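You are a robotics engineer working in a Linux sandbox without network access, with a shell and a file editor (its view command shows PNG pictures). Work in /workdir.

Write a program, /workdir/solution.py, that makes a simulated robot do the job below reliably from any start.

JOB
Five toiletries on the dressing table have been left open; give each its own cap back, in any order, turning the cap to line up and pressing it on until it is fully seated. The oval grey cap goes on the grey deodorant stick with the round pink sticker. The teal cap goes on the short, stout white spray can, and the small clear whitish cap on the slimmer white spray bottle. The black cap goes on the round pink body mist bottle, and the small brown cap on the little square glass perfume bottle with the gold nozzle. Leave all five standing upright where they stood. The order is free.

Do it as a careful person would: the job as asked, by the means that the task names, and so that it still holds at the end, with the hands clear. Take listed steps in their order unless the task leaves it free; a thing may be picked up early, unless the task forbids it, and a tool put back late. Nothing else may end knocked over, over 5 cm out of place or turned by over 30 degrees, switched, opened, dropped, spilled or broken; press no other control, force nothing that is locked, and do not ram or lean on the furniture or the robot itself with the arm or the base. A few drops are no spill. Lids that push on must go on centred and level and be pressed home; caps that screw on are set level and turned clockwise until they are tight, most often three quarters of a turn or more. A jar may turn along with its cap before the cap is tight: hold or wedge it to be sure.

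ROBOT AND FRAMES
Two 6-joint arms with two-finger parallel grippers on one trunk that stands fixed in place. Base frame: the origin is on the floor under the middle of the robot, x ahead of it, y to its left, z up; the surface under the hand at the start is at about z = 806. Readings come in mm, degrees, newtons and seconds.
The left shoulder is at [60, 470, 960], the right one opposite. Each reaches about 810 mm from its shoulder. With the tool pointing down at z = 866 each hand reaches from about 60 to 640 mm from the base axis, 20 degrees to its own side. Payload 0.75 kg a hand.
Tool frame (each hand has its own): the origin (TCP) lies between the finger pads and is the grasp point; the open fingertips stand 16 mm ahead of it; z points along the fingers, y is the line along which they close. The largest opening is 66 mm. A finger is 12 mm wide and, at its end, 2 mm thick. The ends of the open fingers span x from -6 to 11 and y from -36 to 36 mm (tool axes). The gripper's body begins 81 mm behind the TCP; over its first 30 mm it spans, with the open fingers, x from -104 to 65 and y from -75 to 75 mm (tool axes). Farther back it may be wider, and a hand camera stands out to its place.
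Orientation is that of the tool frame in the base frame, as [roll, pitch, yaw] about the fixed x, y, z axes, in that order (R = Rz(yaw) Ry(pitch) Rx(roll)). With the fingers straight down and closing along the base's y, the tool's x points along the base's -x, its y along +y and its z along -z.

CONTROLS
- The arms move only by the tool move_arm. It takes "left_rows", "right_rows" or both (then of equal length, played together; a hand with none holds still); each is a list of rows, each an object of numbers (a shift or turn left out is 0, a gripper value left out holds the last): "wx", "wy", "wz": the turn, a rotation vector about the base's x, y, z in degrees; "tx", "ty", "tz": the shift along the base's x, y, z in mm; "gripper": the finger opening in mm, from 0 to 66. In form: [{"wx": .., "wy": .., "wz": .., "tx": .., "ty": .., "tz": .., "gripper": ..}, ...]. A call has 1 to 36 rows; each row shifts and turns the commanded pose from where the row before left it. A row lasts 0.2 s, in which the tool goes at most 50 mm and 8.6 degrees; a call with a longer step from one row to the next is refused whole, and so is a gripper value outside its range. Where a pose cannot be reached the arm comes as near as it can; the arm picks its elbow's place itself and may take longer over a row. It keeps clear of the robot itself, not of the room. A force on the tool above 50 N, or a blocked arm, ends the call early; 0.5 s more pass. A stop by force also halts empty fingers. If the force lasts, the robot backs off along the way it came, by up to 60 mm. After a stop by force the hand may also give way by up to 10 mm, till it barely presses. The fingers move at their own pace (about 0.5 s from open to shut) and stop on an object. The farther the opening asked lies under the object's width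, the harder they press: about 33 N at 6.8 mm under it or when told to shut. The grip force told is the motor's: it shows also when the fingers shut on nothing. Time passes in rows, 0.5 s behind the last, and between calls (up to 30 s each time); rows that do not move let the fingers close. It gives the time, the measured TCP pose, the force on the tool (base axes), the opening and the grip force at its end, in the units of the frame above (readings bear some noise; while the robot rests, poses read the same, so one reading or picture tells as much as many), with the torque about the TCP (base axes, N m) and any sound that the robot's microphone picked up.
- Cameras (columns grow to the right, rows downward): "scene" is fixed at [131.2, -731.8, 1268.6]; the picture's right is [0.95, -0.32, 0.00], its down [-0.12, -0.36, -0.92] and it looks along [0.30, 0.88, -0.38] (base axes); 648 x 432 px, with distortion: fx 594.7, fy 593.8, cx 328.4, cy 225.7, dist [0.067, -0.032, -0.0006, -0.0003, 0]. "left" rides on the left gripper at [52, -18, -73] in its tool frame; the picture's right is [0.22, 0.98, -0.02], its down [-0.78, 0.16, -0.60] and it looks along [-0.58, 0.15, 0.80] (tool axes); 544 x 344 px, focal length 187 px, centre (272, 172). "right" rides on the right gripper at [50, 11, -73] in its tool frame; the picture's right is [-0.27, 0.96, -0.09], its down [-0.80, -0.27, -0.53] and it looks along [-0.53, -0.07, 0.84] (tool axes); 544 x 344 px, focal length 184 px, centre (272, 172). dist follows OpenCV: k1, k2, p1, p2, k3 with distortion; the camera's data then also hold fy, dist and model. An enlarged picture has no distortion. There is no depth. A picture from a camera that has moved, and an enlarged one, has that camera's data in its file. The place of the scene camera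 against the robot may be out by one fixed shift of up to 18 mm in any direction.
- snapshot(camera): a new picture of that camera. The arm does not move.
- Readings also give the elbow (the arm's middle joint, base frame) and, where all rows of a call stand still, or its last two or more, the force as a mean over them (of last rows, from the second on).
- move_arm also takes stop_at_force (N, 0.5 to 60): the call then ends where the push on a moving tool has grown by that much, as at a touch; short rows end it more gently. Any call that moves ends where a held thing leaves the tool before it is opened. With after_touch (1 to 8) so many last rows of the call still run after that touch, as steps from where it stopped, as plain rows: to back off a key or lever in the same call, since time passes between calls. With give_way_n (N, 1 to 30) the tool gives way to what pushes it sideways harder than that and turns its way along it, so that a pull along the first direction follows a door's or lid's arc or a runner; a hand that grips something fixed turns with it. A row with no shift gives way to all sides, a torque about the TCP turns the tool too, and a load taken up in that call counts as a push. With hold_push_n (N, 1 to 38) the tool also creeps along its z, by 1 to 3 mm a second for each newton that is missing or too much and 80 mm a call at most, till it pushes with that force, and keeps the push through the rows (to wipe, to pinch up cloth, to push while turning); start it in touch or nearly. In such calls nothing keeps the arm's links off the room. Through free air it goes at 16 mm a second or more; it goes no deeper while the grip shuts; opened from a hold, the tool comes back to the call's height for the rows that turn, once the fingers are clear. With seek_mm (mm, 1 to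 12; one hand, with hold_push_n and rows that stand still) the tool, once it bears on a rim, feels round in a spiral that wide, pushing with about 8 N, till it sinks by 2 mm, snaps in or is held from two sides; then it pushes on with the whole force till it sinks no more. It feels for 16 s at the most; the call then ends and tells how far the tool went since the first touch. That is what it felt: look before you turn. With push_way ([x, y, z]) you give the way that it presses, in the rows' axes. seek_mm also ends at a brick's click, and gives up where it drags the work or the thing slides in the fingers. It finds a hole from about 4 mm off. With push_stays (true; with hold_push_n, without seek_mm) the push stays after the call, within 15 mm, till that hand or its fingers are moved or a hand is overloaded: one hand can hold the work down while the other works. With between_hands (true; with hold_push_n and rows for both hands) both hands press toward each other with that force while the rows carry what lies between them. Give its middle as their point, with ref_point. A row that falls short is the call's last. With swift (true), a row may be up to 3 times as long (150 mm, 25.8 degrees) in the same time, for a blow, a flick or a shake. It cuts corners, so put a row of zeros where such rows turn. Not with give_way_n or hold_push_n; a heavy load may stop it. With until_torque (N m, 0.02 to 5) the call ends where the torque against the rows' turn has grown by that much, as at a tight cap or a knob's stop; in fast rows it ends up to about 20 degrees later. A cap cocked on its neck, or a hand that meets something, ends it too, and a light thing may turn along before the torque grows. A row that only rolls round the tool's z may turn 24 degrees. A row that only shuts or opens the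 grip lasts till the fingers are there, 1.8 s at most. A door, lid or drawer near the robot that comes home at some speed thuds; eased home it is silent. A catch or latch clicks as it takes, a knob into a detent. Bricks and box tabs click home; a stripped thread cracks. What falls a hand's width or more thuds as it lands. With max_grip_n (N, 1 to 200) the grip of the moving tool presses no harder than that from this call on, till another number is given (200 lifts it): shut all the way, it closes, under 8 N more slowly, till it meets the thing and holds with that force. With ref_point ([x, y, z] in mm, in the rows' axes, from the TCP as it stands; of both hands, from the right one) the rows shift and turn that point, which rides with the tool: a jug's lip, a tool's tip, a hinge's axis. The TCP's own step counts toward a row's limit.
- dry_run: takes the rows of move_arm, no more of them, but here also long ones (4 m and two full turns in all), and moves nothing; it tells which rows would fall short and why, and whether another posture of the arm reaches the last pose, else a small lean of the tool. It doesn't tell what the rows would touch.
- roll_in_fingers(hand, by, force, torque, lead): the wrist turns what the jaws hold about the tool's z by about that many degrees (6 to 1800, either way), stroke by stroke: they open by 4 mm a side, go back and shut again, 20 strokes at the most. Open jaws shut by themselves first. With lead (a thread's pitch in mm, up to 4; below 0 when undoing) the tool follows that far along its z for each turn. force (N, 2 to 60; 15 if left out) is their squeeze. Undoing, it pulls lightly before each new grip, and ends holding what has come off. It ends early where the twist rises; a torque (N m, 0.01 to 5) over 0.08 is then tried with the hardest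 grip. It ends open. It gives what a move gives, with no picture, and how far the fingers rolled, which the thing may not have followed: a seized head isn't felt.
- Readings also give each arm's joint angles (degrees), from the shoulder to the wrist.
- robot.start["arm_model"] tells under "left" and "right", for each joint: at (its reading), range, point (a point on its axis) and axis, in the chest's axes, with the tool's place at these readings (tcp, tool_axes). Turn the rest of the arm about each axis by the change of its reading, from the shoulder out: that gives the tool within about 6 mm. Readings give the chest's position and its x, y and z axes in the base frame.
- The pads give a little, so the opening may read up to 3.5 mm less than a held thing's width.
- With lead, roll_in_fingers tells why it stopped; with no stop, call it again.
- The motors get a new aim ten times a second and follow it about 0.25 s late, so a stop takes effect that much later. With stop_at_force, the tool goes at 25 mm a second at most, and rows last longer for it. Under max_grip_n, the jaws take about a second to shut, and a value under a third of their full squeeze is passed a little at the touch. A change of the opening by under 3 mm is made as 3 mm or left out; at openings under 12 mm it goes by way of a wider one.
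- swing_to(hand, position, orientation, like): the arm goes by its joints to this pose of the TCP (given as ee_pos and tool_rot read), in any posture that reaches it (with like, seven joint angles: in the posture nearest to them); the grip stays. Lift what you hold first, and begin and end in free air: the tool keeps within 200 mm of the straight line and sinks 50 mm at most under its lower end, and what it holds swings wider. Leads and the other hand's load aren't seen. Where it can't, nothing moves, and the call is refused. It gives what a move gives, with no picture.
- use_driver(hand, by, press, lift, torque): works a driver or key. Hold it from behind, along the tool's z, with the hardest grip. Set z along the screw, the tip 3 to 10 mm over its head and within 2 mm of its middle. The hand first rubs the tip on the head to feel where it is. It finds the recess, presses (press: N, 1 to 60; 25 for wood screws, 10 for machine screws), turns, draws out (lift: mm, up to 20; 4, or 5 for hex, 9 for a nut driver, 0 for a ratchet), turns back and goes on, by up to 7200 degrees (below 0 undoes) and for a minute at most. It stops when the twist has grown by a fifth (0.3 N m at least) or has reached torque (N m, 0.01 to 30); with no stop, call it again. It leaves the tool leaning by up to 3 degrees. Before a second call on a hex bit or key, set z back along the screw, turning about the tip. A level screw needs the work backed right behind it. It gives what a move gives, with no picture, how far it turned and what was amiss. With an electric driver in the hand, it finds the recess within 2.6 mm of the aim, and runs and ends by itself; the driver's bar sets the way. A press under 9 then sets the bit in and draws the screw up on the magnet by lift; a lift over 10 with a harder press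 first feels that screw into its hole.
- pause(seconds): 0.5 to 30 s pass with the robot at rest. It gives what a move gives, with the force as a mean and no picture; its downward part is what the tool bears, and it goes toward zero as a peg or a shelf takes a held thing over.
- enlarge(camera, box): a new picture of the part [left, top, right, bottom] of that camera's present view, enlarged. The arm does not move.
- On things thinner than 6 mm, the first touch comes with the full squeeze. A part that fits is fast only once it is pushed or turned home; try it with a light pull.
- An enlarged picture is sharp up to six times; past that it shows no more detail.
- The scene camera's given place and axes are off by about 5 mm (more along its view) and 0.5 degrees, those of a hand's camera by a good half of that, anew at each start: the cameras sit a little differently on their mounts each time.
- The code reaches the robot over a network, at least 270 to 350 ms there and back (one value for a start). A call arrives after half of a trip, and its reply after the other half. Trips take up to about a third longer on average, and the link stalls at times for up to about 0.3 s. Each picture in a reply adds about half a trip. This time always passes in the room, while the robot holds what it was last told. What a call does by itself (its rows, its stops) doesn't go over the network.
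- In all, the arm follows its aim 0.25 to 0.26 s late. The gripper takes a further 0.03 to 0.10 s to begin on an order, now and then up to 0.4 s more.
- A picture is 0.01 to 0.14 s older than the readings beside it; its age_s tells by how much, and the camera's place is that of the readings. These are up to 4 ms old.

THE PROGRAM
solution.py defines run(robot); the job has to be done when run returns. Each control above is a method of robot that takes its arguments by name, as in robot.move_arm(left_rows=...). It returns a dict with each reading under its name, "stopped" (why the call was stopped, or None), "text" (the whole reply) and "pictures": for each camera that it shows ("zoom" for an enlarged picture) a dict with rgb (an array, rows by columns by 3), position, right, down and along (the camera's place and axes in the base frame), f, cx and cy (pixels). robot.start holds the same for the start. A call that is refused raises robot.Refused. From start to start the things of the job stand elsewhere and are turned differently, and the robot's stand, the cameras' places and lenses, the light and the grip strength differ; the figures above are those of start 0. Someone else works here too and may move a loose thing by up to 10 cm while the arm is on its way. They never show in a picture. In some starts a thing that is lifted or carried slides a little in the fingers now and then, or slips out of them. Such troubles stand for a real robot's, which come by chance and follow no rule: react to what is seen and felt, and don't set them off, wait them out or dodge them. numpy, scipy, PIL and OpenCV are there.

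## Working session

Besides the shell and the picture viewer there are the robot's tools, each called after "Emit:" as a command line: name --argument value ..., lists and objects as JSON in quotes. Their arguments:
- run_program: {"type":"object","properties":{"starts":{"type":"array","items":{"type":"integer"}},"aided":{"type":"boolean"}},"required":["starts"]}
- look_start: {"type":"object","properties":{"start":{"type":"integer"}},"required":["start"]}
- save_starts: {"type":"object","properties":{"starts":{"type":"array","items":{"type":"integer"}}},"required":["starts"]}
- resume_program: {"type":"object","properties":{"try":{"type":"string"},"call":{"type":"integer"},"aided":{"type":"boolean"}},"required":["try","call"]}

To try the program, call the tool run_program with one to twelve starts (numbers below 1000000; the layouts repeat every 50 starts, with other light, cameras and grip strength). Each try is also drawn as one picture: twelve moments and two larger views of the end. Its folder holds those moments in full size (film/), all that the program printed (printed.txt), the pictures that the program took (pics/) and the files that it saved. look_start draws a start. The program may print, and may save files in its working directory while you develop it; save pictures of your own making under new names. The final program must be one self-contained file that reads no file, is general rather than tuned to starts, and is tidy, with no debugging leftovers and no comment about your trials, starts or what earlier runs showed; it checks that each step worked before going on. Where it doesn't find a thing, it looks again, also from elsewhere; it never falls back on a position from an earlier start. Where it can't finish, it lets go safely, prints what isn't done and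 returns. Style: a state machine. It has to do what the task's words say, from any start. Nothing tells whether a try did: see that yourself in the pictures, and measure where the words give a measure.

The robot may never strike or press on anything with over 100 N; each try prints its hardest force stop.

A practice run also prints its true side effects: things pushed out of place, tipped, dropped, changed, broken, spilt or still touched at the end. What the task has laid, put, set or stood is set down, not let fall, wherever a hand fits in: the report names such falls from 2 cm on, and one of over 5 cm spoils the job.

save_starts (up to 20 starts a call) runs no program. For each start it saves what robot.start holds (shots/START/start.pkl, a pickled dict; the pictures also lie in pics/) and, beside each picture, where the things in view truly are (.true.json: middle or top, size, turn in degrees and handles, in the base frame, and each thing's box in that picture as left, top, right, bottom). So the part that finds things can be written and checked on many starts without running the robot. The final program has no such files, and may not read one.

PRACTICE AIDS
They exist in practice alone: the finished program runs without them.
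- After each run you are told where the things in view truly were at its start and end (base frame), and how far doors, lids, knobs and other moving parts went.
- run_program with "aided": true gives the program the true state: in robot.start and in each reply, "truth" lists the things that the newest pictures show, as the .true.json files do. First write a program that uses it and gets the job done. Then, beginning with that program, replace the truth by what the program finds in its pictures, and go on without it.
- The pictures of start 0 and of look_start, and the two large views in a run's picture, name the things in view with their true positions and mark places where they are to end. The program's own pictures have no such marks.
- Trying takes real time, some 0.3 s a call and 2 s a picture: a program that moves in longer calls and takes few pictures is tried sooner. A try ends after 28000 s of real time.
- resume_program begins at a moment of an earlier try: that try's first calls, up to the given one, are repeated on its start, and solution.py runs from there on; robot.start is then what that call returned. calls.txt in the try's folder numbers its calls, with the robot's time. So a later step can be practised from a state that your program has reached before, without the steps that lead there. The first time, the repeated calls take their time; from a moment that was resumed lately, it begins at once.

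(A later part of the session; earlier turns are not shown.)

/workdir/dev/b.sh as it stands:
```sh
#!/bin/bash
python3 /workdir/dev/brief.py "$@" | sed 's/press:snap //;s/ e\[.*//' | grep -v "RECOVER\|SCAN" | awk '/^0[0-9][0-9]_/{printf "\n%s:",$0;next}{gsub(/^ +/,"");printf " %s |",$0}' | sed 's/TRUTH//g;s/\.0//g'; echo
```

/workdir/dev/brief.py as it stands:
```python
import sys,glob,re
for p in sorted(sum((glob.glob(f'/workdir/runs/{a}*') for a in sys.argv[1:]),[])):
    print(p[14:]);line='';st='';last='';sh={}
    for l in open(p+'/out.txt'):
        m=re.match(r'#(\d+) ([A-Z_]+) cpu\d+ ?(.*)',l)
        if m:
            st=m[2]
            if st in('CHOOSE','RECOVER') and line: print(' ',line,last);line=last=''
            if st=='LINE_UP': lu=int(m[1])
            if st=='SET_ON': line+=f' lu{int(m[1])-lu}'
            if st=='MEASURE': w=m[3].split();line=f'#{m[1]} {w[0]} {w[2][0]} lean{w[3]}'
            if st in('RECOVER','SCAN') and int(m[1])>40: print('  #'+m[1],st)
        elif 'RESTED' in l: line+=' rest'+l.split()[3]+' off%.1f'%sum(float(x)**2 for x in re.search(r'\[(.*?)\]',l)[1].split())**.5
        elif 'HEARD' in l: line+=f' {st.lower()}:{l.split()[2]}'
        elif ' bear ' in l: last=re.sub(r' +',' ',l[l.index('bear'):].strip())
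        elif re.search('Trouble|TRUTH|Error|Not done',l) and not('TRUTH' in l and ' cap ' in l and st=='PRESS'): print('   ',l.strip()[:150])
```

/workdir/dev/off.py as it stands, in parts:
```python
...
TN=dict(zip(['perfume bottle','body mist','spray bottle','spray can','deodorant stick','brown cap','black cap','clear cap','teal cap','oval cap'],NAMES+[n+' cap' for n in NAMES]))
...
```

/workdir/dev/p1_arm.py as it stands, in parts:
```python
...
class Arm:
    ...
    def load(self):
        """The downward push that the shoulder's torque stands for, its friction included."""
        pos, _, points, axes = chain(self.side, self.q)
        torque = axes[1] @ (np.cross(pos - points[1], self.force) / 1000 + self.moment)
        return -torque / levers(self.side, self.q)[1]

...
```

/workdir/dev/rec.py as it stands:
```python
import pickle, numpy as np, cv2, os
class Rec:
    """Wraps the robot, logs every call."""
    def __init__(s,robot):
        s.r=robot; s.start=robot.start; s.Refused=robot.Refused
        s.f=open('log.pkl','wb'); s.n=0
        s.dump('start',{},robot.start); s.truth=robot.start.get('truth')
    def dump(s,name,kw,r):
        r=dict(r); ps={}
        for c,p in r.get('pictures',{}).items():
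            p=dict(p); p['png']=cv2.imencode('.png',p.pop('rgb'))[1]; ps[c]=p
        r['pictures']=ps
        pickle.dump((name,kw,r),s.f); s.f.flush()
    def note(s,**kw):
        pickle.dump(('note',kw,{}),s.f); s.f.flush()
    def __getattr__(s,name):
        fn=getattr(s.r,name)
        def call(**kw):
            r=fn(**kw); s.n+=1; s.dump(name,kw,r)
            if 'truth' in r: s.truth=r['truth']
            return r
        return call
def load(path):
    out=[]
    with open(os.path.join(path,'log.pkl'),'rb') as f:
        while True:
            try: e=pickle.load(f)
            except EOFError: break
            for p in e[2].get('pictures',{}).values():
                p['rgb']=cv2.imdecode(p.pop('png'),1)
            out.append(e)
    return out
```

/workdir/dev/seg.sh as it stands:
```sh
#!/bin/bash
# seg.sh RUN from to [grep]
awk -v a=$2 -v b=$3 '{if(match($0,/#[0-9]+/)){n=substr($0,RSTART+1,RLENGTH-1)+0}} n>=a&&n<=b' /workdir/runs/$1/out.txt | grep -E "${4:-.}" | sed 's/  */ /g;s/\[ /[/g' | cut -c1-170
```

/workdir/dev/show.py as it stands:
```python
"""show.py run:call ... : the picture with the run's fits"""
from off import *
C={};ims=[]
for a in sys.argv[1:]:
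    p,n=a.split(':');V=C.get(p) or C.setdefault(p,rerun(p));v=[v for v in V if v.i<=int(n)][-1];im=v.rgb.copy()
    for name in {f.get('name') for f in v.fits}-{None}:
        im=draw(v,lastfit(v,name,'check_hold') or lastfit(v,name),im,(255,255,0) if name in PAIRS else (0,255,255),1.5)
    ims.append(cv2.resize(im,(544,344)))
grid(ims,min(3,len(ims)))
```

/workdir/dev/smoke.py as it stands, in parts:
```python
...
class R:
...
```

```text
truly, at the start (base frame, mm): deodorant stick middle [354.0, 214.0, 859.0], turned 59.0 degrees; dry shampoo can middle [539.0, 170.0, 855.0], turned -92.0 degrees; small face mist middle [448.0, -46.0, 858.0], turned -142.0 degrees; pink body mist middle [408.0, -134.0, 860.0], turned -75.0 degrees; square perfume bottle middle [520.0, -284.0, 848.0], turned -58.0 degrees; pink body mist spray button middle [408.0, -134.0, 918.0], slid to -0.0 (shut 0.0, open 4.0); small face mist spray button middle [448.0, -46.0, 914.0], slid to -0.0 (shut 0.0, open 4.0); pink body mist cap middle [348.0, -172.0, 828.0], turned -121.0 degrees; dry shampoo can cap middle [350.0, 36.0, 829.0], turned -39.0 degrees; small face mist cap middle [344.0, -87.0, 827.0], turned -125.0 degrees; deodorant stick cap middle [347.0, 140.0, 828.0], turned -38.0 degrees; square perfume bottle cap middle [343.0, -306.0, 826.0], turned -87.0 degrees; square perfume bottle spray button middle [520.0, -284.0, 895.0], slid to -0.0 (shut 0.0, open 4.0); dry shampoo can spray button middle [539.0, 170.0, 908.0], slid to -0.0 (shut 0.0, open 4.0); green mousse can cap middle [625.0, 14.0, 1026.0], turned -122.0 degrees; roll-on cap middle [610.0, -247.0, 898.0], turned -79.0 degrees
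truly, at the end (base frame, mm): deodorant stick middle [354.0, 214.0, 859.0], turned 59.0 degrees; dry shampoo can middle [539.0, 170.0, 855.0], turned -92.0 degrees; small face mist middle [448.0, -46.0, 858.0], turned -142.0 degrees; pink body mist middle [408.0, -134.0, 860.0], turned -75.0 degrees; square perfume bottle middle [520.0, -284.0, 848.0], turned -58.0 degrees; square perfume bottle cap middle [343.0, -306.0, 826.0], turned -87.0 degrees; pink body mist spray button middle [408.0, -134.0, 918.0], slid to -0.0 (shut 0.0, open 4.0); pink body mist cap middle [348.0, -172.0, 828.0], turned -121.0 degrees; deodorant stick cap middle [347.0, 140.0, 828.0], turned -38.0 degrees; square perfume bottle spray button middle [520.0, -284.0, 895.0], slid to -0.0 (shut 0.0, open 4.0); speaker play button middle [486.0, 354.0, 855.0], slid to -0.0 (shut 0.0, open 2.0); speaker power button middle [483.0, 384.0, 855.0], slid to -0.0 (shut 0.0, open 2.0); small face mist cap middle [344.0, -87.0, 827.0], turned -125.0 degrees; dry shampoo can spray button middle [539.0, 170.0, 908.0], slid to -0.0 (shut 0.0, open 4.0); portable radio speaker middle [510.0, 371.0, 832.0], turned -84.0 degrees; small face mist spray button middle [448.0, -46.0, 914.0], slid to -0.0 (shut 0.0, open 4.0)
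truly, parts that move: pink body mist spray button slides from 0 (shut) to 4 (open) mm: -0 at the start, -0 to -0 on the way, -0 at the end; small face mist spray button slides from 0 (shut) to 4 (open) mm: -0 at the start, -0 to -0 on the way, -0 at the end; square perfume bottle spray button slides from 0 (shut) to 4 (open) mm: -0 at the start, -0 to -0 on the way, -0 at the end; dry shampoo can spray button slides from 0 (shut) to 4 (open) mm: -0 at the start, -0 to -0 on the way, -0 at the end; speaker play button slides from 0 (shut) to 2 (open) mm: -0 at the start, -0 to -0 on the way, -0 at the end; speaker power button slides from 0 (shut) to 2 (open) mm: -0 at the start, -0 to -0 on the way, -0 at the end; deodorant spray button slides from 0 (shut) to 3 (open) mm: -0 at the start, -0 to -0 on the way, -0 at the end
mode 2

start 33: the program ran to its end; ended at 2163 s after 1041 calls; force stops 0; side effects: none; picture: runs/026_start33/film.png
truly, at the start (base frame, mm): deodorant stick middle [423.0, 304.0, 761.0], turned 107.0 degrees; dry shampoo can middle [441.0, 69.0, 756.0], turned -24.0 degrees; small face mist middle [450.0, 9.0, 759.0], turned 90.0 degrees; pink body mist middle [416.0, -119.0, 761.0], turned 73.0 degrees; square perfume bottle middle [426.0, -214.0, 753.0], turned -122.0 degrees; round perfume bottle cap middle [576.0, 263.0, 919.0], turned -90.0 degrees; green mousse can cap middle [581.0, 138.0, 902.0], turned -151.0 degrees; drop-shaped perfume bottle spray button middle [592.0, 322.0, 898.0], slid to -0.0 (shut 0.0, open 4.0); drop-shaped perfume bottle cap middle [592.0, 322.0, 899.0], turned -88.0 degrees; round perfume bottle middle [576.0, 263.0, 860.0], turned -90.0 degrees; lilac liner brush middle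 [536.0, 283.0, 813.0], turned -170.0 degrees; travel atomiser cap middle [578.0, 369.0, 888.0], turned -83.0 degrees; tall perfume bottle cap middle [606.0, 376.0, 944.0], turned -77.0 degrees; red-capped perfume bottle cap middle [627.0, 219.0, 891.0], turned -96.0 degrees; orange shimmer spray cap middle [659.0, 297.0, 943.0], turned -90.0 degrees; drop-shaped perfume bottle middle [592.0, 322.0, 850.0], turned -88.0 degrees
truly, at the end (base frame, mm): deodorant stick middle [423.0, 302.0, 761.0], turned 106.0 degrees; dry shampoo can middle [440.0, 70.0, 756.0], turned -27.0 degrees; small face mist middle [450.0, 9.0, 759.0], turned 90.0 degrees; pink body mist middle [416.0, -119.0, 761.0], turned 73.0 degrees; square perfume bottle middle [432.0, -209.0, 753.0], turned -122.0 degrees; deodorant stick cap middle [423.0, 302.0, 797.0], turned -72.0 degrees; square perfume bottle cap middle [432.0, -209.0, 794.0], turned -76.0 degrees; speaker power button middle [439.0, 455.0, 756.0], slid to -0.0 (shut 0.0, open 1.0); speaker play button middle [443.0, 429.0, 756.0], slid to -0.0 (shut 0.0, open 1.0); charging cable plug middle [345.0, -417.0, 722.0], turned 111.0 degrees; pink body mist cap middle [416.0, -119.0, 810.0], turned -112.0 degrees; no smoking sign middle [414.0, -379.0, 719.0], turned -91.0 degrees; white charging cable middle [389.0, -434.0, 722.0]; portable radio speaker middle [463.0, 445.0, 736.0], turned -82.0 degrees; charging cable plug middle [402.0, -456.0, 723.0], turned -98.0 degrees; mascara cap middle [545.0, -325.0, 789.0], turned -136.0 degrees
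truly, parts that move: drop-shaped perfume bottle spray button slides from 0 (shut) to 4 (open) mm: -0 at the start, -0 to -0 on the way, -0 at the end; pink body mist spray button slides from 0 (shut) to 4 (open) mm: -0 at the start, -0 to -0 on the way, -0 at the end; small face mist spray button slides from 0 (shut) to 4 (open) mm: -0 at the start, -0 to -0 on the way, -0 at the end; square perfume bottle spray button slides from 0 (shut) to 4 (open) mm: -0 at the start, -0 to -0 on the way, -0 at the end; dry shampoo can spray button slides from 0 (shut) to 4 (open) mm: -0 at the start, -0 to -0 on the way, -0 at the end; deodorant spray button slides from 0 (shut) to 3 (open) mm: -0 at the start, -0 to -0 on the way, -0 at the end; curler handle turns from 0 (shut) to 15 (open) degrees: -0 at the start, -0 to -0 on the way, -0 at the end; speaker play button slides from 0 (shut) to 1 (open) mm: -0 at the start, -0 to -0 on the way, -0 at the end
mode 2
done 5 {'oval cap': 2, 'clear cap': 3, 'teal cap': 3, 'brown cap': 3, 'black cap': 3}

start 19: the program ran to its end; ended at 1503 s after 756 calls; force stops 0; side effects: amber atomiser tipped; amber atomiser was pushed out of place; picture: runs/026_start19/film.png
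truly, at the start (base frame, mm): deodorant stick middle [460.0, 200.0, 777.0], turned 116.0 degrees; dry shampoo can middle [386.0, 76.0, 772.0], turned -166.0 degrees; small face mist middle [498.0, -71.0, 778.0], turned 105.0 degrees; pink body mist middle [381.0, -129.0, 780.0], turned -21.0 degrees; square perfume bottle middle [358.0, -252.0, 767.0], turned -26.0 degrees; pink body mist spray button middle [381.0, -129.0, 836.0], slid to -0.0 (shut 0.0, open 4.0); setting spray cap middle [535.0, -314.0, 939.0], turned -92.0 degrees; square perfume bottle spray button middle [358.0, -252.0, 809.0], slid to -0.0 (shut 0.0, open 4.0); setting spray middle [535.0, -314.0, 880.0], turned -92.0 degrees; powder jar lid middle [562.0, -255.0, 854.0], turned -95.0 degrees; dry shampoo can spray button middle [386.0, 76.0, 819.0], slid to -0.0 (shut 0.0, open 4.0); powder jar middle [562.0, -255.0, 841.0], turned -95.0 degrees; small face mist spray button middle [498.0, -71.0, 832.0], slid to -0.0 (shut 0.0, open 4.0); mascara cap middle [467.0, -401.0, 804.0], turned -145.0 degrees; roll-on cap middle [546.0, -158.0, 809.0], turned -161.0 degrees; square perfume bottle cap middle [297.0, -165.0, 747.0], turned -154.0 degrees
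truly, at the end (base frame, mm): deodorant stick middle [461.0, 199.0, 777.0], turned 116.0 degrees; dry shampoo can middle [386.0, 76.0, 772.0], turned -166.0 degrees; small face mist middle [498.0, -71.0, 778.0], turned 105.0 degrees; pink body mist middle [381.0, -129.0, 780.0], turned -21.0 degrees; square perfume bottle middle [359.0, -252.0, 767.0], turned -26.0 degrees; square perfume bottle cap middle [359.0, -252.0, 808.0], turned -107.0 degrees; pink body mist cap middle [381.0, -129.0, 835.0], turned -108.0 degrees; mascara cap middle [467.0, -401.0, 804.0], turned -145.0 degrees; setting spray cap middle [535.0, -314.0, 939.0], turned -92.0 degrees; no smoking sign middle [324.0, -435.0, 733.0], turned -100.0 degrees; setting spray middle [535.0, -314.0, 880.0], turned -92.0 degrees; charging cable plug middle [247.0, -462.0, 737.0], turned 99.0 degrees; white charging cable middle [283.0, -476.0, 737.0]; curler handle middle [522.0, -376.0, 835.0], turned to -0.0 degrees (shut 0.0, open 15.0); silver mascara middle [467.0, -401.0, 775.0], turned -145.0 degrees; speaker power button middle [490.0, 416.0, 772.0], slid to -0.0 (shut 0.0, open 1.0)
truly, parts that move: pink body mist spray button slides from 0 (shut) to 4 (open) mm: -0 at the start, -0 to -0 on the way, -0 at the end; square perfume bottle spray button slides from 0 (shut) to 4 (open) mm: -0 at the start, -0 to -0 on the way, -0 at the end; dry shampoo can spray button slides from 0 (shut) to 4 (open) mm: -0 at the start, -0 to -0 on the way, -0 at the end; small face mist spray button slides from 0 (shut) to 4 (open) mm: -0 at the start, -0 to -0 on the way, -0 at the end; deodorant spray button slides from 0 (shut) to 3 (open) mm: -0 at the start, -0 to -0 on the way, -0 at the end; curler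 handle turns from 0 (shut) to 15 (open) degrees: -0 at the start, -0 to -0 on the way, -0 at the end; drop-shaped perfume bottle spray button slides from 0 (shut) to 4 (open) mm: -0 at the start, -0 to -0 on the way, -0 at the end; speaker play button slides from 0 (shut) to 1 (open) mm: -0 at the start, -0 to -0 on the way, -0 at the end
mode 3
done 4 {'oval cap': 1, 'clear cap': 6, 'teal cap': 1, 'black cap': 1, 'brown cap': 2}

start 6: the program did not end by itself; ended at 129 s after 72 calls; force stops 0; side effects: none; picture: runs/026_start6/film.png
truly, at the start (base frame, mm): deodorant stick middle [510.0, 263.0, 816.0], turned -148.0 degrees; dry shampoo can middle [410.0, 113.0, 812.0], turned 88.0 degrees; small face mist middle [507.0, 170.0, 814.0], turned 158.0 degrees; pink body mist middle [547.0, -190.0, 816.0], turned -131.0 degrees; square perfume bottle middle [480.0, -219.0, 805.0], turned 24.0 degrees; square perfume bottle cap middle [345.0, -142.0, 783.0], turned -94.0 degrees; pink body mist cap middle [376.0, -42.0, 785.0], turned -142.0 degrees; dry shampoo can spray button middle [410.0, 113.0, 866.0], slid to -0.0 (shut 0.0, open 4.0); square perfume bottle spray button middle [480.0, -219.0, 851.0], slid to -0.0 (shut 0.0, open 4.0); small face mist cap middle [370.0, 56.0, 783.0], turned -151.0 degrees; pink body mist spray button middle [547.0, -190.0, 872.0], slid to -0.0 (shut 0.0, open 4.0); roll-on cap middle [608.0, -127.0, 855.0], turned -145.0 degrees; setting spray cap middle [618.0, -282.0, 992.0], turned -137.0 degrees; dry shampoo can cap middle [380.0, 177.0, 787.0], turned -127.0 degrees; deodorant spray button middle [661.0, -102.0, 952.0], slid to -0.0 (shut 0.0, open 3.0); small face mist spray button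 middle [507.0, 170.0, 868.0], slid to -0.0 (shut 0.0, open 4.0)
truly, at the end (base frame, mm): deodorant stick middle [510.0, 263.0, 816.0], turned -148.0 degrees; dry shampoo can middle [410.0, 113.0, 812.0], turned 88.0 degrees; small face mist middle [507.0, 170.0, 814.0], turned 158.0 degrees; pink body mist middle [547.0, -190.0, 816.0], turned -131.0 degrees; square perfume bottle middle [480.0, -219.0, 805.0], turned 24.0 degrees; deodorant stick cap middle [388.0, 256.0, 785.0], turned -63.0 degrees; square perfume bottle spray button middle [480.0, -219.0, 851.0], slid to -0.0 (shut 0.0, open 4.0); dry shampoo can cap middle [380.0, 177.0, 787.0], turned -127.0 degrees; no smoking sign middle [388.0, -415.0, 769.0], turned -99.0 degrees; charging cable plug middle [307.0, -445.0, 773.0], turned 101.0 degrees; dry shampoo can spray button middle [410.0, 113.0, 866.0], slid to -0.0 (shut 0.0, open 4.0); square perfume bottle cap middle [345.0, -142.0, 783.0], turned -94.0 degrees; mascara cap middle [539.0, -377.0, 843.0], turned -144.0 degrees; white charging cable middle [345.0, -467.0, 772.0]; small face mist spray button middle [507.0, 170.0, 868.0], slid to -0.0 (shut 0.0, open 4.0); no entry sign middle [407.0, -451.0, 771.0], turned -101.0 degrees
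truly, parts that move: dry shampoo can spray button slides from 0 (shut) to 4 (open) mm: -0 at the start, -0 to -0 on the way, -0 at the end; square perfume bottle spray button slides from 0 (shut) to 4 (open) mm: -0 at the start, -0 to -0 on the way, -0 at the end; pink body mist spray button slides from 0 (shut) to 4 (open) mm: -0 at the start, -0 to -0 on the way, -0 at the end; deodorant spray button slides from 0 (shut) to 3 (open) mm: -0 at the start, -0 to -0 on the way, -0 at the end; small face mist spray button slides from 0 (shut) to 4 (open) mm: -0 at the start, -0 to -0 on the way, -0 at the end; curler handle turns from 0 (shut) to 15 (open) degrees: -0 at the start, -0 to -0 on the way, -0 at the end; speaker play button slides from 0 (shut) to 2 (open) mm: -0 at the start, -0 to -0 on the way, -0 at the end
mode 3

start 3003: the program ran to its end; ended at 1171 s after 621 calls; force stops 0; side effects: none; picture: runs/026_start3003/film.png
truly, at the start (base frame, mm): deodorant stick middle [497.0, 382.0, 836.0], turned 171.0 degrees; dry shampoo can middle [456.0, 221.0, 829.0], turned -44.0 degrees; small face mist middle [548.0, 19.0, 834.0], turned 108.0 degrees; pink body mist middle [491.0, -6.0, 836.0], turned -124.0 degrees; square perfume bottle middle [475.0, -68.0, 824.0], turned -96.0 degrees; dry shampoo can spray button middle [456.0, 221.0, 880.0], slid to -0.0 (shut 0.0, open 4.0); square perfume bottle spray button middle [475.0, -68.0, 870.0], slid to -0.0 (shut 0.0, open 4.0); pink body mist spray button middle [491.0, -6.0, 893.0], slid to -0.0 (shut 0.0, open 4.0); dry shampoo can cap middle [356.0, 209.0, 805.0], turned -134.0 degrees; square perfume bottle cap middle [388.0, -87.0, 802.0], turned -129.0 degrees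; deodorant stick cap middle [344.0, 292.0, 804.0], turned -84.0 degrees; pink body mist cap middle [379.0, 2.0, 804.0], turned -116.0 degrees; small face mist cap middle [374.0, 98.0, 803.0], turned -123.0 degrees; green mousse can cap middle [609.0, 204.0, 991.0], turned -135.0 degrees; small face mist spray button middle [548.0, 19.0, 889.0], slid to -0.0 (shut 0.0, open 4.0); round perfume bottle cap middle [603.0, 329.0, 1004.0], turned -88.0 degrees
truly, at the end (base frame, mm): deodorant stick middle [496.0, 381.0, 836.0], turned 171.0 degrees; dry shampoo can middle [456.0, 221.0, 829.0], turned -44.0 degrees; small face mist middle [548.0, 19.0, 834.0], turned 109.0 degrees; pink body mist middle [491.0, -6.0, 836.0], turned -124.0 degrees; square perfume bottle middle [474.0, -69.0, 824.0], turned -96.0 degrees; deodorant stick cap middle [496.0, 381.0, 876.0], turned -14.0 degrees; speaker play button middle [461.0, 494.0, 829.0], slid to -0.0 (shut 0.0, open 2.0); charging cable plug middle [392.0, -374.0, 792.0], turned 111.0 degrees; speaker power button middle [456.0, 521.0, 829.0], slid to -0.0 (shut 0.0, open 2.0); dry shampoo can cap middle [456.0, 221.0, 881.0], turned -133.0 degrees; white charging cable middle [431.0, -388.0, 791.0]; portable radio speaker middle [481.0, 511.0, 808.0], turned -80.0 degrees; no smoking sign middle [461.0, -333.0, 788.0], turned -89.0 degrees; lilac liner brush middle [562.0, 348.0, 892.0], turned -168.0 degrees; charging cable plug middle [452.0, -413.0, 793.0], turned -96.0 degrees; travel atomiser cap middle [601.0, 438.0, 972.0], turned -81.0 degrees
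truly, parts that move: dry shampoo can spray button slides from 0 (shut) to 4 (open) mm: -0 at the start, -0 to -0 on the way, -0 at the end; square perfume bottle spray button slides from 0 (shut) to 4 (open) mm: -0 at the start, -0 to -0 on the way, -0 at the end; pink body mist spray button slides from 0 (shut) to 4 (open) mm: -0 at the start, -0 to -0 on the way, -0 at the end; small face mist spray button slides from 0 (shut) to 4 (open) mm: -0 at the start, -0 to -0 on the way, -0 at the end; drop-shaped perfume bottle spray button slides from 0 (shut) to 4 (open) mm: -0 at the start, -0 to -0 on the way, -0 at the end; peach perfume bottle spray button slides from 0 (shut) to 4 (open) mm: -0 at the start, -0 to -0 on the way, -0 at the end; curler handle turns from 0 (shut) to 15 (open) degrees: -0 at the start, -0 to -0 on the way, -0 at the end; speaker play button slides from 0 (shut) to 2 (open) mm: -0 at the start, -0 to -0 on the way, -0 at the end
mode 3
done 5 {'oval cap': 1, 'clear cap': 1, 'black cap': 1, 'brown cap': 3, 'teal cap': 1}

start 5025: the program ran to its end; ended at 1093 s after 588 calls; force stops 0; side effects: none; picture: runs/026_start5025/film.png
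truly, at the start (base frame, mm): deodorant stick middle [589.0, 290.0, 867.0], turned -159.0 degrees; dry shampoo can middle [618.0, 192.0, 862.0], turned 33.0 degrees; small face mist middle [594.0, -24.0, 867.0], turned -99.0 degrees; pink body mist middle [467.0, -105.0, 869.0], turned 87.0 degrees; square perfume bottle middle [430.0, -241.0, 855.0], turned 126.0 degrees; pink body mist spray button middle [467.0, -105.0, 930.0], slid to -0.0 (shut 0.0, open 4.0); pink body mist cap middle [377.0, -109.0, 835.0], turned -123.0 degrees; square perfume bottle spray button middle [430.0, -241.0, 901.0], slid to -0.0 (shut 0.0, open 4.0); small face mist cap middle [380.0, -19.0, 833.0], turned -72.0 degrees; square perfume bottle cap middle [355.0, -227.0, 832.0], turned -96.0 degrees; dry shampoo can cap middle [391.0, 96.0, 836.0], turned -78.0 degrees; small face mist spray button middle [594.0, -24.0, 926.0], slid to -0.0 (shut 0.0, open 4.0); roll-on cap middle [617.0, -205.0, 902.0], turned -119.0 degrees; deodorant stick cap middle [408.0, 192.0, 835.0], turned -71.0 degrees; roll-on deodorant middle [617.0, -205.0, 865.0], turned -119.0 degrees; wide table drawer middle [484.0, -73.0, 724.0], slid to -0.0 (shut 0.0, open 301.0)
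truly, at the end (base frame, mm): deodorant stick middle [589.0, 290.0, 867.0], turned -159.0 degrees; dry shampoo can middle [618.0, 192.0, 862.0], turned 33.0 degrees; small face mist middle [594.0, -23.0, 867.0], turned -99.0 degrees; pink body mist middle [468.0, -104.0, 869.0], turned 87.0 degrees; square perfume bottle middle [433.0, -239.0, 855.0], turned 125.0 degrees; square perfume bottle cap middle [433.0, -239.0, 900.0], turned -89.0 degrees; pink body mist cap middle [468.0, -104.0, 930.0], turned -115.0 degrees; charging cable plug middle [304.0, -542.0, 822.0], turned 102.0 degrees; no smoking sign middle [389.0, -513.0, 818.0], turned -101.0 degrees; mascara cap middle [547.0, -480.0, 900.0], turned -146.0 degrees; white charging cable middle [342.0, -571.0, 821.0]; no entry sign middle [407.0, -552.0, 819.0], turned -103.0 degrees; deodorant stick cap middle [589.0, 290.0, 910.0], turned 22.0 degrees; setting spray cap middle [634.0, -384.0, 1049.0], turned -139.0 degrees; speaker power button middle [592.0, 420.0, 861.0], slid to -0.0 (shut 0.0, open 2.0); speaker play button middle [591.0, 390.0, 861.0], slid to -0.0 (shut 0.0, open 2.0)
truly, parts that move: pink body mist spray button slides from 0 (shut) to 4 (open) mm: -0 at the start, -0 to -0 on the way, -0 at the end; square perfume bottle spray button slides from 0 (shut) to 4 (open) mm: -0 at the start, -0 to -0 on the way, -0 at the end; small face mist spray button slides from 0 (shut) to 4 (open) mm: -0 at the start, -0 to -0 on the way, -0 at the end; wide table drawer slides from 0 (shut) to 301 (open) mm: -0 at the start, -0 to -0 on the way, -0 at the end; dry shampoo can spray button slides from 0 (shut) to 4 (open) mm: -0 at the start, -0 to -0 on the way, -0 at the end; speaker play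 button slides from 0 (shut) to 2 (open) mm: -0 at the start, -0 to -0 on the way, -0 at the end; speaker power button slides from 0 (shut) to 2 (open) mm: -0 at the start, -0 to -0 on the way, -0 at the end; drop-shaped perfume bottle spray button slides from 0 (shut) to 4 (open) mm: -0 at the start, -0 to -0 on the way, -0 at the end
mode 3
done 5 {'oval cap': 1, 'teal cap': 1, 'clear cap': 1, 'black cap': 3, 'brown cap': 1}
```

```bash
cd /workdir; for s in 18 6; do cat runs/026_start$s/printed.txt; tail -3 runs/026_start$s/out.txt; tail -2 runs/026_start$s/calls.txt|cut -c1-200; done; free -m; cat /sys/fs/cgroup/memory.max /sys/fs/cgroup/memory.events /sys/fs/cgroup/memory.peak 2>/dev/null; dmesg 2>/dev/null | tail -3; dev/b.sh 026_start14 026_start19 026_start33 026_start17 026_start3003 026_start5025
```

```text
mode 2
Trouble: the oval cap is not where it was.
#88 RECOVER cpu67 oval cap left 20 [ 51.71 -30.26] [ -58.92   20.61   99.52   21.21   67.37 -121.21]  65.9
#90 SCAN cpu67 oval cap left 20 [ 51.71 -30.26] [-12.61 -24.79 114.3   -0.39  90.18  -1.51]  65.9
125 256.4 s move_arm
126 256.7 s snapshot
mode 3
#0 SURVEY cpu0
#36 SCAN cpu10
71 128.6 s move_arm
72 129.0 s snapshot
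               total        used        free      shared  buff/cache   available
Mem:            3983         385        3339          13         493        3597
Swap:              0           0           0

026_start14: Trouble: the oval cap has not snapped home. | #73 oval l lean5 lu16 rest1.6 off0.7  | Trouble: the black cap has not snapped home. | #166 black r lean10 lu14 rest1.5 off0.4  | Trouble: the clear cap has not snapped home. | #257 clear r lean20 lu107 rest8.4 off1.8  | #436 teal l lean15 lu17 set_on:snap rest0.2 off0.7  | Trouble: the brown cap has not snapped home. | #493 brown r lean10 lu29 rest1.3 off0.5  | #598 oval l lean5 bear 6 | #646  pink body mist cap [521, -131, 798]->[518, -132, 797] tilt 0 | #624 black r lean10 bear 3 | #674  small face mist [494, -65, 745]->[491, -66, 745] tilt 1 | #647 clear r lean15  | Trouble: the brown cap is not where it was. | #676 brown r lean10  | Trouble: the perfume bottle is not found. | Trouble: the perfume bottle is not found. | Trouble: the perfume bottle is not found. | Trouble: the perfume bottle is not where it was. | #841 brown l lean15  | Not done: the brown cap is not seated on the perfume bottle. |
026_start17: Trouble: the oval cap has not snapped home. | #73 oval l lean5 lu17 rest3.1 off0.2  | #213  dry shampoo can [536, 357, 746]->[530, 358, 748] tilt 6 | #221  dry shampoo can [533, 357, 748]->[527, 358, 747] tilt 1 | Trouble: the teal cap has not settled on its bottle. | #166 teal l lean10 lu14 rest2.2 off4.3  | #323  pink body mist [513, 11, 749]->[516, 8, 749] tilt 3 | Trouble: the black cap has not snapped home. | #262 black l lean25 lu31 rest2.1 off2.8  | Trouble: the brown cap has not snapped home. | #369 brown r lean10 lu15 rest-0.7 off0  | Trouble: the clear cap has not snapped home. | #460 clear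 l lean10 lu17 rest0.6 off1.3  | #551 oval l lean5  | rest-72.3 off96.7  | #632 teal l lean10  | rest-78.6 off203.9  | #712 black l lean30  | rest-74.6 off138.4  | #791 brown r lean15  | rest-58.6 off89.3  | #872 clear l lean15  | rest-78 off50.6  | Trouble: the deodorant stick is not found. | Trouble: the teal cap has not snapped home. | #991 teal l lean5 lu15 rest3.1 off0.1  | #1081 black l lean25 lu18 rest1.3 off0.6 bear 12 | #1153 brown r lean10 lu44 rest5.9 off2.4 bear 12 | #1272  small face mist cap [376, 117, 719]->[376, 114, 719] tilt 0 | #1251 clear l lean10 lu51 rest2.2 off0.1 bear 15 | #1356 oval l lean5 lu15 rest0.6 off1 bear 24 | #1430 teal l lean10 bear 12 |
026_start19: #73 oval l lean5 lu16 rest1.6 off0.4 bear 24 | Trouble: the clear cap is not held properly. | #149 clear r lean15  | rest-85.2 off196.2  | #234 teal l lean10 lu15 rest1.4 off0.9 bear 21 | #308 black r lean10 lu16 rest3.2 off0.2 bear 15 | Trouble: the brown cap is not held properly. | #376 brown r lean5  | rest94.6 off3.3  | Trouble: the clear cap is not where it was. | #444 clear r lean20  | #493 brown r lean10 lu16 rest7.3 off1.3 bear 15 | Trouble: the clear cap is not where it was. | #559 clear r lean25  | Trouble: the clear cap is not where it was. | #608 clear r lean20  | #664  travel atomiser cap [617, 305, 905]->[615, 367, 837] tilt 90 | #664  travel atomiser [617, 305, 864]->[614, 326, 837] tilt 90 | Trouble: the clear cap is not where it was. | #657 clear l lean40  | Trouble: the clear cap is not where it was. | #706 clear r lean20  | Not done: the clear cap is not seated on the spray bottle. |
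026_start3003: #73 oval l lean25 lu17 rest2 off0.2 bear 12 | #142 clear l lean35 lu64 rest2.8 off0.2 bear 3 | #262 black r lean25 lu16 rest2.5 off0.3 bear 3 | Trouble: the brown cap is not held properly. | #329 brown r lean15  | rest91.6 off2.3  | #397 teal l lean10 lu16 rest3.3 off0.4 bear 9 | Trouble: the brown cap is not held properly. | #464 brown r lean15 pick:thud  | rest91.2 off1.7  | #532 brown r lean15 lu36 rest1.3 off1 bear 3 |
026_start33: Trouble: the oval cap is not where it was. | #73 oval l lean5  | Trouble: the clear cap is not where it was. | #126 clear r lean20  | Trouble: the teal cap is not where it was. | #179 teal l lean10  | Trouble: the brown cap is not where it was. | #232 brown r lean10  | Trouble: the black cap is not where it was. | #285 black r lean15  | #338 oval l lean5 lu18 rest1.3 off1 bear 30 | Trouble: the spray bottle is not where it was. | #420 clear r lean20  | rest-71.9 off112.2  | Trouble: the spray can is not where it was. | #501 teal l lean10  | rest-72.3 off111.7  | Trouble: the perfume bottle is not where it was. | #584 brown r lean10  | rest-65.9 off113.4  | Trouble: the body mist is not where it was. | #668 black r lean15  | rest-80.4 off104.5  | #751 clear r lean20 lu17 rest2.1 off0.5 bear 6 | #821 teal l lean10 lu28 rest1.3 off1 bear 9 | #900 brown r lean10 lu17 rest7.7 off2.1 bear 27 | #973 black r lean15 lu14 rest2.6 off0.4 bear 15 |
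026_start5025: #73 oval l lean10 lu17 rest3.4 off0.2 bear 24 | #151 teal l lean25 lu17 rest3.3 off0.5 bear 18 | #228 clear r lean45 lu17 rest9.7 off2 bear 24 | Trouble: the black cap is not held properly. | #309 black r lean15  | rest62.2 off0.6  | #377 brown r lean15 lu14 rest7.8 off1.9 bear 21 | Trouble: the black cap is not held properly. | #444 black r lean15  | rest61.7 off1.7  | #512 black r lean20 lu17 rest1.3 off0.6 bear 21 |
```

```bash
cd /workdir/dev; ./seg.sh 026_start19 657 672 | cut -c1-150; cat > t28.py <<'E'
from off import *
L=load('/workdir/runs/026_start19');n=-1;T={}
for name,kw,r in L:
    if name!='note':
        n+=1
        for t in r.get('truth',[]): T[t['name']]=t
        if 656<n<670 and name=='move_arm': print(n,r['left_ee_pos'],r['left_tool_rot'],r['left_force'],r.get('heard'))
    elif kw.get('state')=='measure' and kw['cap']=='clear cap': print(n,kw['things']['clear cap'],len(kw['room']),T[TN['clear cap']]['centre'],T[TN['clear cap']]['tilt']);R=kw['room'];print(R[np.linalg.norm(R[:,:2]-[617,305],axis=1)<35].round()[:12].tolist(),kw['table'])
print([ (k,v['centre'],v['size']) for k,v in T.items() if 'atomiser' in k])
E
python3 t28.py; /usr/bin/time -v python3 smoke.py 025_start34 2>&1 | grep -E "Maximum res|Elapsed"; cat smoke.py
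```

```text
#657 MEASURE cpu180 clear cap left 40 [-44.24 -51.59] [-33.04 -5.44 120.48 -2.25 68.31 -23.97] 66.0
 #659 size_up spray bottle n1 0.84 d[0.23 0.99 -0.04] ang[0. 0.07 -0.11] sc[-3.16 -3.03]
 #659 size_up spray bottle n1 0.80 d[0.37 0.73 0.31] ang[0. 0.11 -0.09] sc[-2.94 -3.78]
 #659 size_up spray bottle n1 0.83 d[0.21 1. -0.35] ang[0. 0.02 -0.13] sc[-3.26 -2.56]
 #659 size_up spray bottle n1 0.62 d[0.22 1. -0.1 ] ang[0. 0.03 -0.08] sc[-3.07 -9.6 ]
 #659 size_up spray bottle n1 0.57 d[0.15 1.12 -0.29] ang[0. 0.02 -0.11] sc[-3.37 1.27]
 #659 size_up spray bottle n1 0.58 d[0.2 1.01 0.1 ] ang[0. 0.06 -0.03] sc[-3.05 -10.87]
 #659 size_up spray bottle n1 0.55 d[0.17 1.08 -0.07] ang[0. 0.04 -0.05] sc[-3.16 5.94]
 #659 size_up spray bottle n1 0.53 d[0.24 0.96 -0. ] ang[0. 0.04 -0.04] sc[-3.06 -14.86]
 #659 size_up spray bottle n1 0.55 d[0.16 1.07 -0.17] ang[0. 0. -0.] sc[-3.31 8.2 ]
 #659 catch spot spray bottle 0.84 d[0.03 0.1 -0.02] [0. -0.]
 #659 spot spray bottle n1 0.84 d[-0.04 0.04 0.05] ang[0. 0.09 -0.16] sc[-3.09 -2.98]
 #661 catch spot spray bottle 0.86 d[-0.77 -0.77 -0.28] [0. -0.]
 #661 spot spray bottle n2 0.85 d[1.23 -0.53 -1.09] ang[0. 0.1 -0.14] sc[-2.42 -2.39]
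 #663 catch spot spray bottle 0.91 d[-0.16 0.93 -0.09] [0. -0.]
 #663 spot spray bottle n3 0.86 d[-0.67 -0.01 0.72] ang[0. 0.09 -0.13] sc[-2.81 -2.75]
 #664 TRUTH travel atomiser cap [617.0, 305.0, 905.0]->[615.0, 367.0, 837.0] tilt 90
 #664 TRUTH travel atomiser [617.0, 305.0, 864.0]->[614.0, 326.0, 837.0] tilt 90
 #665 catch spot clear cap 0.06 d[1.03 0.01 0.3 ] [0. 0.]
 #667 catch spot clear cap 0.04 d[0.19 -0.39 0.05] [-0. -0.]
Trouble: the clear cap is not where it was.
#667 RECOVER cpu181 clear cap left 40 [-44.24 -51.59] [0.99 16.33 97.8 2.52 49.66 -3.76] 66.0
#669 SCAN cpu181 clear cap left 40 [-44.24 -51.59] [-12.13 -24.44 129.06 0.25 74.4 -2.5 ] 66.0
"""replay a log through wrap.run as far as the calls agree"""
import sys,os;sys.path.insert(0,'/workdir/dev')
from rec import load
import wrap
L=[e for e in load('/workdir/runs/'+sys.argv[1]) if e[0]!='note']
class R:
    start=L[0][2];k=0
    class Refused(Exception): pass
    def __getattr__(s,n):
        def f(**kw):
            R.k+=1
            if R.k>=len(L) or L[R.k][0]!=n: raise RuntimeError(f'diverged at {R.k}')
            return L[R.k][2]
        return f
os.makedirs('/tmp/smoke',exist_ok=True);os.chdir('/tmp/smoke');wrap.run(R())Traceback (most recent call last):
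  File "/workdir/dev/t28.py", line 8, in <module>
    elif kw.get('state')=='measure' and kw['cap']=='clear cap': print(n,kw['things']['clear cap'],len(kw['room']),T[TN['clear cap']]['centre'],T[TN['clear cap']]['tilt']);R=kw['room'];print(R[np.linalg.norm(R[:,:2]-[617,305],axis=1)<35].round()[:12].tolist(),kw['table'])
         ^^^^^^^^^^^^^^^^^^^^^^^^^^
ValueError: The truth value of an array with more than one element is ambiguous. Use a.any() or a.all()
```

View /workdir/runs/026_start19/film.png

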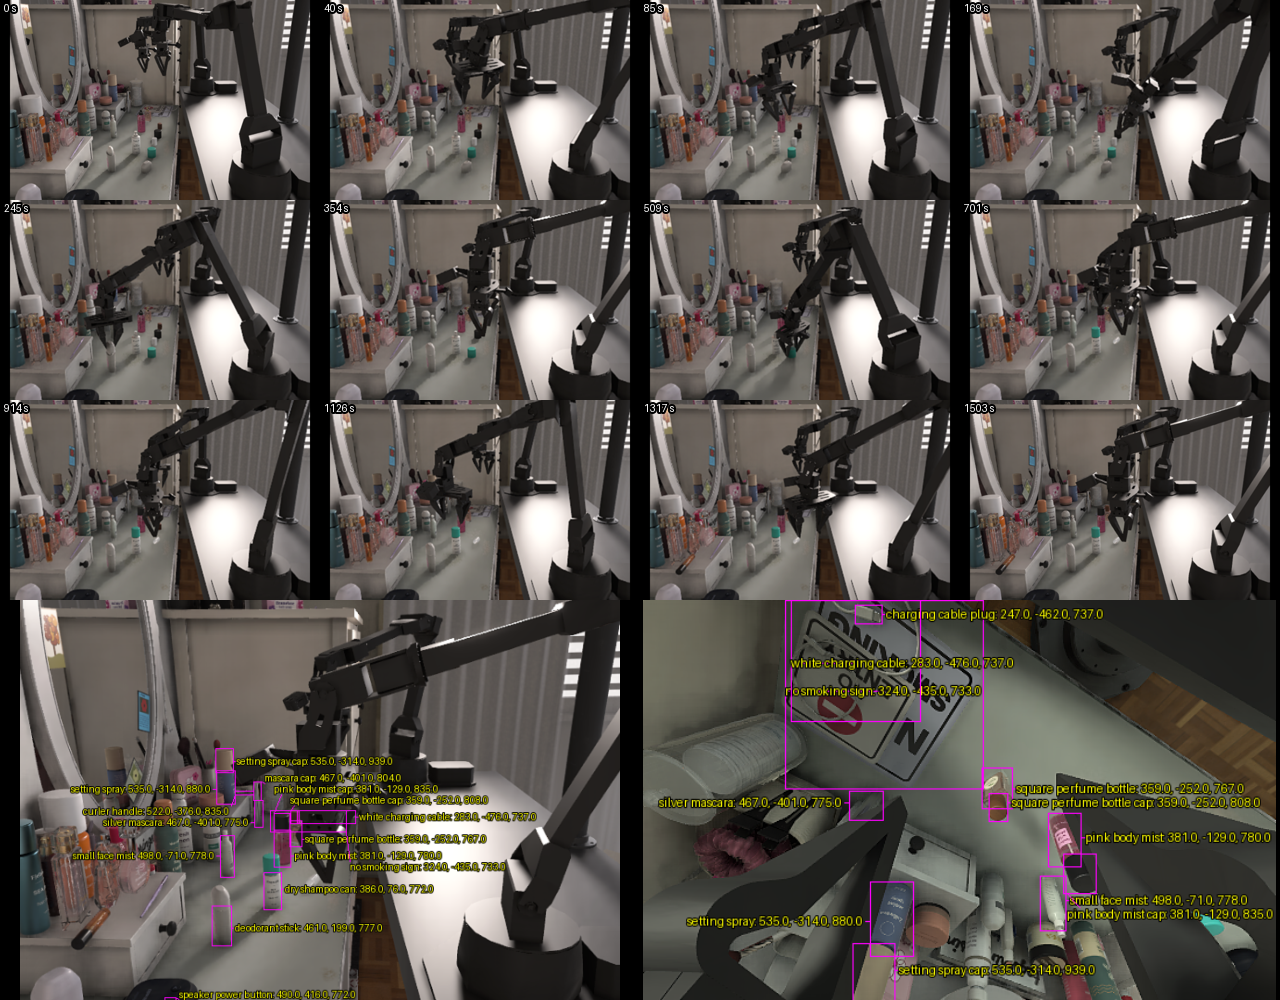

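```bash
cd /workdir/dev; sed -i "s/kw.get('state')=='measure'/'errors' in kw and kw['state']=='measure'/" t28.py; python3 t28.py; cat > t29.py <<'E'
import resource,sys,runpy
sys.argv=['smoke.py','025_start34']
try: runpy.run_path('/workdir/dev/smoke.py')
finally: print(resource.getrusage(resource.RUSAGE_SELF).ru_maxrss/1024,file=sys.stderr)
E
python3 t29.py
```

```text
149 [314.97   0.9  733.09  -0.     0.     0.    -0.02  -0.03] 229 [318.0, 5.0, 748.0] 0
[[615.0, 302.0, 894.0], [620.0, 297.0, 905.0], [618.0, 291.0, 894.0]] 733.0923200129932
444 [494.35 -77.51 734.15   0.    -0.    -0.     0.17  -0.03] 228 [310.0, -14.0, 743.0] 88
[[615.0, 302.0, 894.0], [620.0, 297.0, 905.0], [618.0, 291.0, 894.0]] 733.8461652685518
559 [381.57  65.55 735.77   0.     0.    -0.     0.06  -0.  ] 228 [310.0, -14.0, 743.0] 88
[[615.0, 302.0, 894.0], [620.0, 297.0, 905.0], [618.0, 291.0, 894.0]] 733.9077455580498
608 [494.51 -77.81 733.68  -0.     0.    -0.     0.17  -0.03] 228 [310.0, -14.0, 743.0] 88
[[615.0, 302.0, 894.0], [620.0, 297.0, 905.0], [618.0, 291.0, 894.0]] 733.6800548814108
657 [299.9, 305.2, 938.1] [-179.5, -3.9, 171.7] [12.5, -7.4, -0.2] None
657 [646.11 477.81 733.18  -0.     0.    -0.     0.02   0.  ] 228 [310.0, -14.0, 743.0] 88
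[[615.0, 302.0, 894.0], [620.0, 297.0, 905.0], [618.0, 291.0, 894.0]] 733.6800548814108
658 [453.1, 31.6, 899.4] [-178.5, 18.5, 117.8] [-16.7, 17.6, -2.2] None
660 [332.3, 10.2, 910.7] [178.5, 34.2, 156.3] [8.4, -18.9, -3.7] None
662 [360.4, -44.9, 912.9] [-179.8, 21.6, -162.3] [-9.3, 20.5, -2.4] None
664 [591.2, 524.0, 909.4] [-176.4, 7.7, 144.8] [25.3, 4.0, 0.4] None
666 [530.9, 484.8, 916.9] [178.7, 16.3, -176.8] [18.7, 1.6, 0.5] None
668 [530.9, 484.8, 916.9] [178.7, 16.3, -176.8] [19.4, 1.0, -0.7] None
669 [279.0, 423.8, 982.4] [179.8, 1.0, 170.3] [12.4, -4.0, 2.0] None
706 [494.55 -77.5  734.05   0.    -0.    -0.     0.17  -0.03] 228 [310.0, -14.0, 743.0] 88
[[615.0, 302.0, 894.0], [620.0, 297.0, 905.0], [618.0, 291.0, 894.0]] 733.8758777781693
[('travel atomiser cap', [615.0, 367.0, 837.0], [18.0, 18.0, 26.0]), ('travel atomiser', [614.0, 326.0, 837.0], [17.0, 17.0, 69.0])]
done 5 466.64453125
```

```bash
cd /workdir/dev; ./seg.sh 026_start14 676 692 | cut -c1-150; python3 show.py 026_start14:680 026_start14:684 026_start14:686; cat sc.py t15.py
```

```text
 #676 catch confirm spray bottle 0.85 d[0.42 0.32 -0.4 ] [-0. -0.]
#676 CHOOSE cpu168 clear cap right 15 [87.87 87.87] [39.98 50.68 45.58 10.21 75.47 -51.57] 0.0
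#676 INSPECT cpu168 brown cap right 10 [39.25 39.25] [39.98 50.68 45.58 10.21 75.47 -51.57] 0.0
#676 MEASURE cpu168 brown cap right 10 [39.25 39.25] [39.98 50.68 45.58 10.21 75.47 -51.57] 0.0
 #678 catch spot perfume bottle 0.56 d[-0.26 -0.21 -0.09] [0. -0.]
 #678 spot perfume bottle n1 0.50 d[-0.29 -0.37 -0.48] ang[43.43 0.13 -0.04] sc[-9.89 -8.74]
 #680 catch spot perfume bottle 0.54 d[0.56 1.05 0.56] [0. -0.]
 #680 spot perfume bottle n2 0.56 d[-0.9 -0.35 1.13] ang[44.01 0.02 -0.09] sc[-7.06 -12.07]
 #682 catch spot perfume bottle 0.66 d[1.27 -1.26 -0.22] [0. -0.]
 #682 spot perfume bottle n3 0.53 d[0.5 0.81 -1.86] ang[42.34 0.31 0.02] sc[-9.62 -10.27]
 #684 catch spot brown cap 0.63 d[-0.48 0.46 0.66] [-0. 1.]
 #684 spot brown cap n1 0.73 d[-2.41 0.92 2.83] ang[43.03 -1.49 -1.92] sc[-9.38 -10.37]
 #686 catch spot brown cap 0.67 d[-0.79 -2.3 -0.91] [1. -3.]
 #688 catch spot brown cap 0.69 d[1.2 -3.65 -0.76] [2. -1.]
Trouble: the brown cap is not where it was.
#688 RECOVER cpu168 brown cap right 10 [39.25 39.25] [27.61 0.13 129.74 17.67 37.42 -47.14] 65.8
#690 SCAN cpu168 brown cap right 10 [39.25 39.25] [36.33 -14.31 127.56 -1.63 67.45 0.05] 65.8
"""cached scans: get(key)->(views,table,T,on)"""
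from off import *
D='/workdir/runs/scans';os.makedirs(D,exist_ok=True)
def make(run):
    V=rerun(run);S=[];last=-99
    for v in V:
        if v.kind!='snapshot': continue
        if v.i-last>3: S.append([])
        S[-1].append(v);last=v.i
    for k,views in enumerate(S[:4]):
        if len(views)<15: continue
        T,table=views[-1].T,views[-1].st['table']
        on={c for c,b in PAIRS.items() if np.linalg.norm(np.subtract(T[TN[c]]['centre'],T[TN[b]]['centre'])[:2])<8}
        for v in views: v.st=v.T=None
        pickle.dump((views,table,T,on),open(f'{D}/{run}_{k}.pkl','wb'))
def get(key): return pickle.load(open(f'{D}/{key}.pkl','rb'))
def keys(): return sorted(f[:-4] for f in os.listdir(D))
if __name__=='__main__':
    for pre in sys.argv[1:]:
        for p in sorted(glob.glob(f'/workdir/runs/{pre}_start*')): make(os.path.basename(p))
    print(keys())
from sc import *
import sol
from multiprocessing import Pool
cv2.setNumThreads(1)
cap=[]
def srt(l,key): l=sorted(l,key=key);cap[:]=l;return l
sol.sorted=srt
def one(p):
    V,z,T,on=get(p);F={};o=[];t0=time.time()
    for v in V: v.covers=[];v.tints=tinted(v,z)
    for ms in (lambda:[Thing(c,[0,0,z,0,0,0,0,0]) for c in PAIRS if c not in on],lambda:[Thing(b,np.r_[0,0,z,0,0,0,(F[c] if c in F else true_thing(T,c)).state[6:]],capped(c) if c in on else None) for c,b in PAIRS.items()]):
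        ms=ms();f=find_things(ms,V,[]);F.update(f)
        for m in ms:
            n=m.name;th=f.get(n);tt=true_thing(T,n)
            if not th: o.append(n[:9]+' MISSING');continue
            s=[s for s,t in cap if t is th][0];s2=max([s for s,t in cap if t.name==n and all(np.linalg.norm(t.foot-u.foot)>20 for u in f.values())]+[0])
            dy=np.degrees((th.state[3]-tt.state[3]+np.pi/2)%np.pi-np.pi/2)*(n in YAWS)
            o.append(f'{n[:2]+n[6]} {s*100:.0f}'+f'/{s2*100:.0f}'*int(s2>0)+(' WRONG' if np.linalg.norm(th.foot-tt.foot)>14 else '')+(f' yaw{dy:.0f}' if abs(dy)>6 else ''))
    return '|'.join([p[1:4]+p[9:],f'{time.time()-t0:.0f}s',*o])
K=[k for k in keys() if any(a in k for a in sys.argv[1:])]
with Pool(2) as P:
    for l in P.imap(one,K): print(l,flush=True)
```

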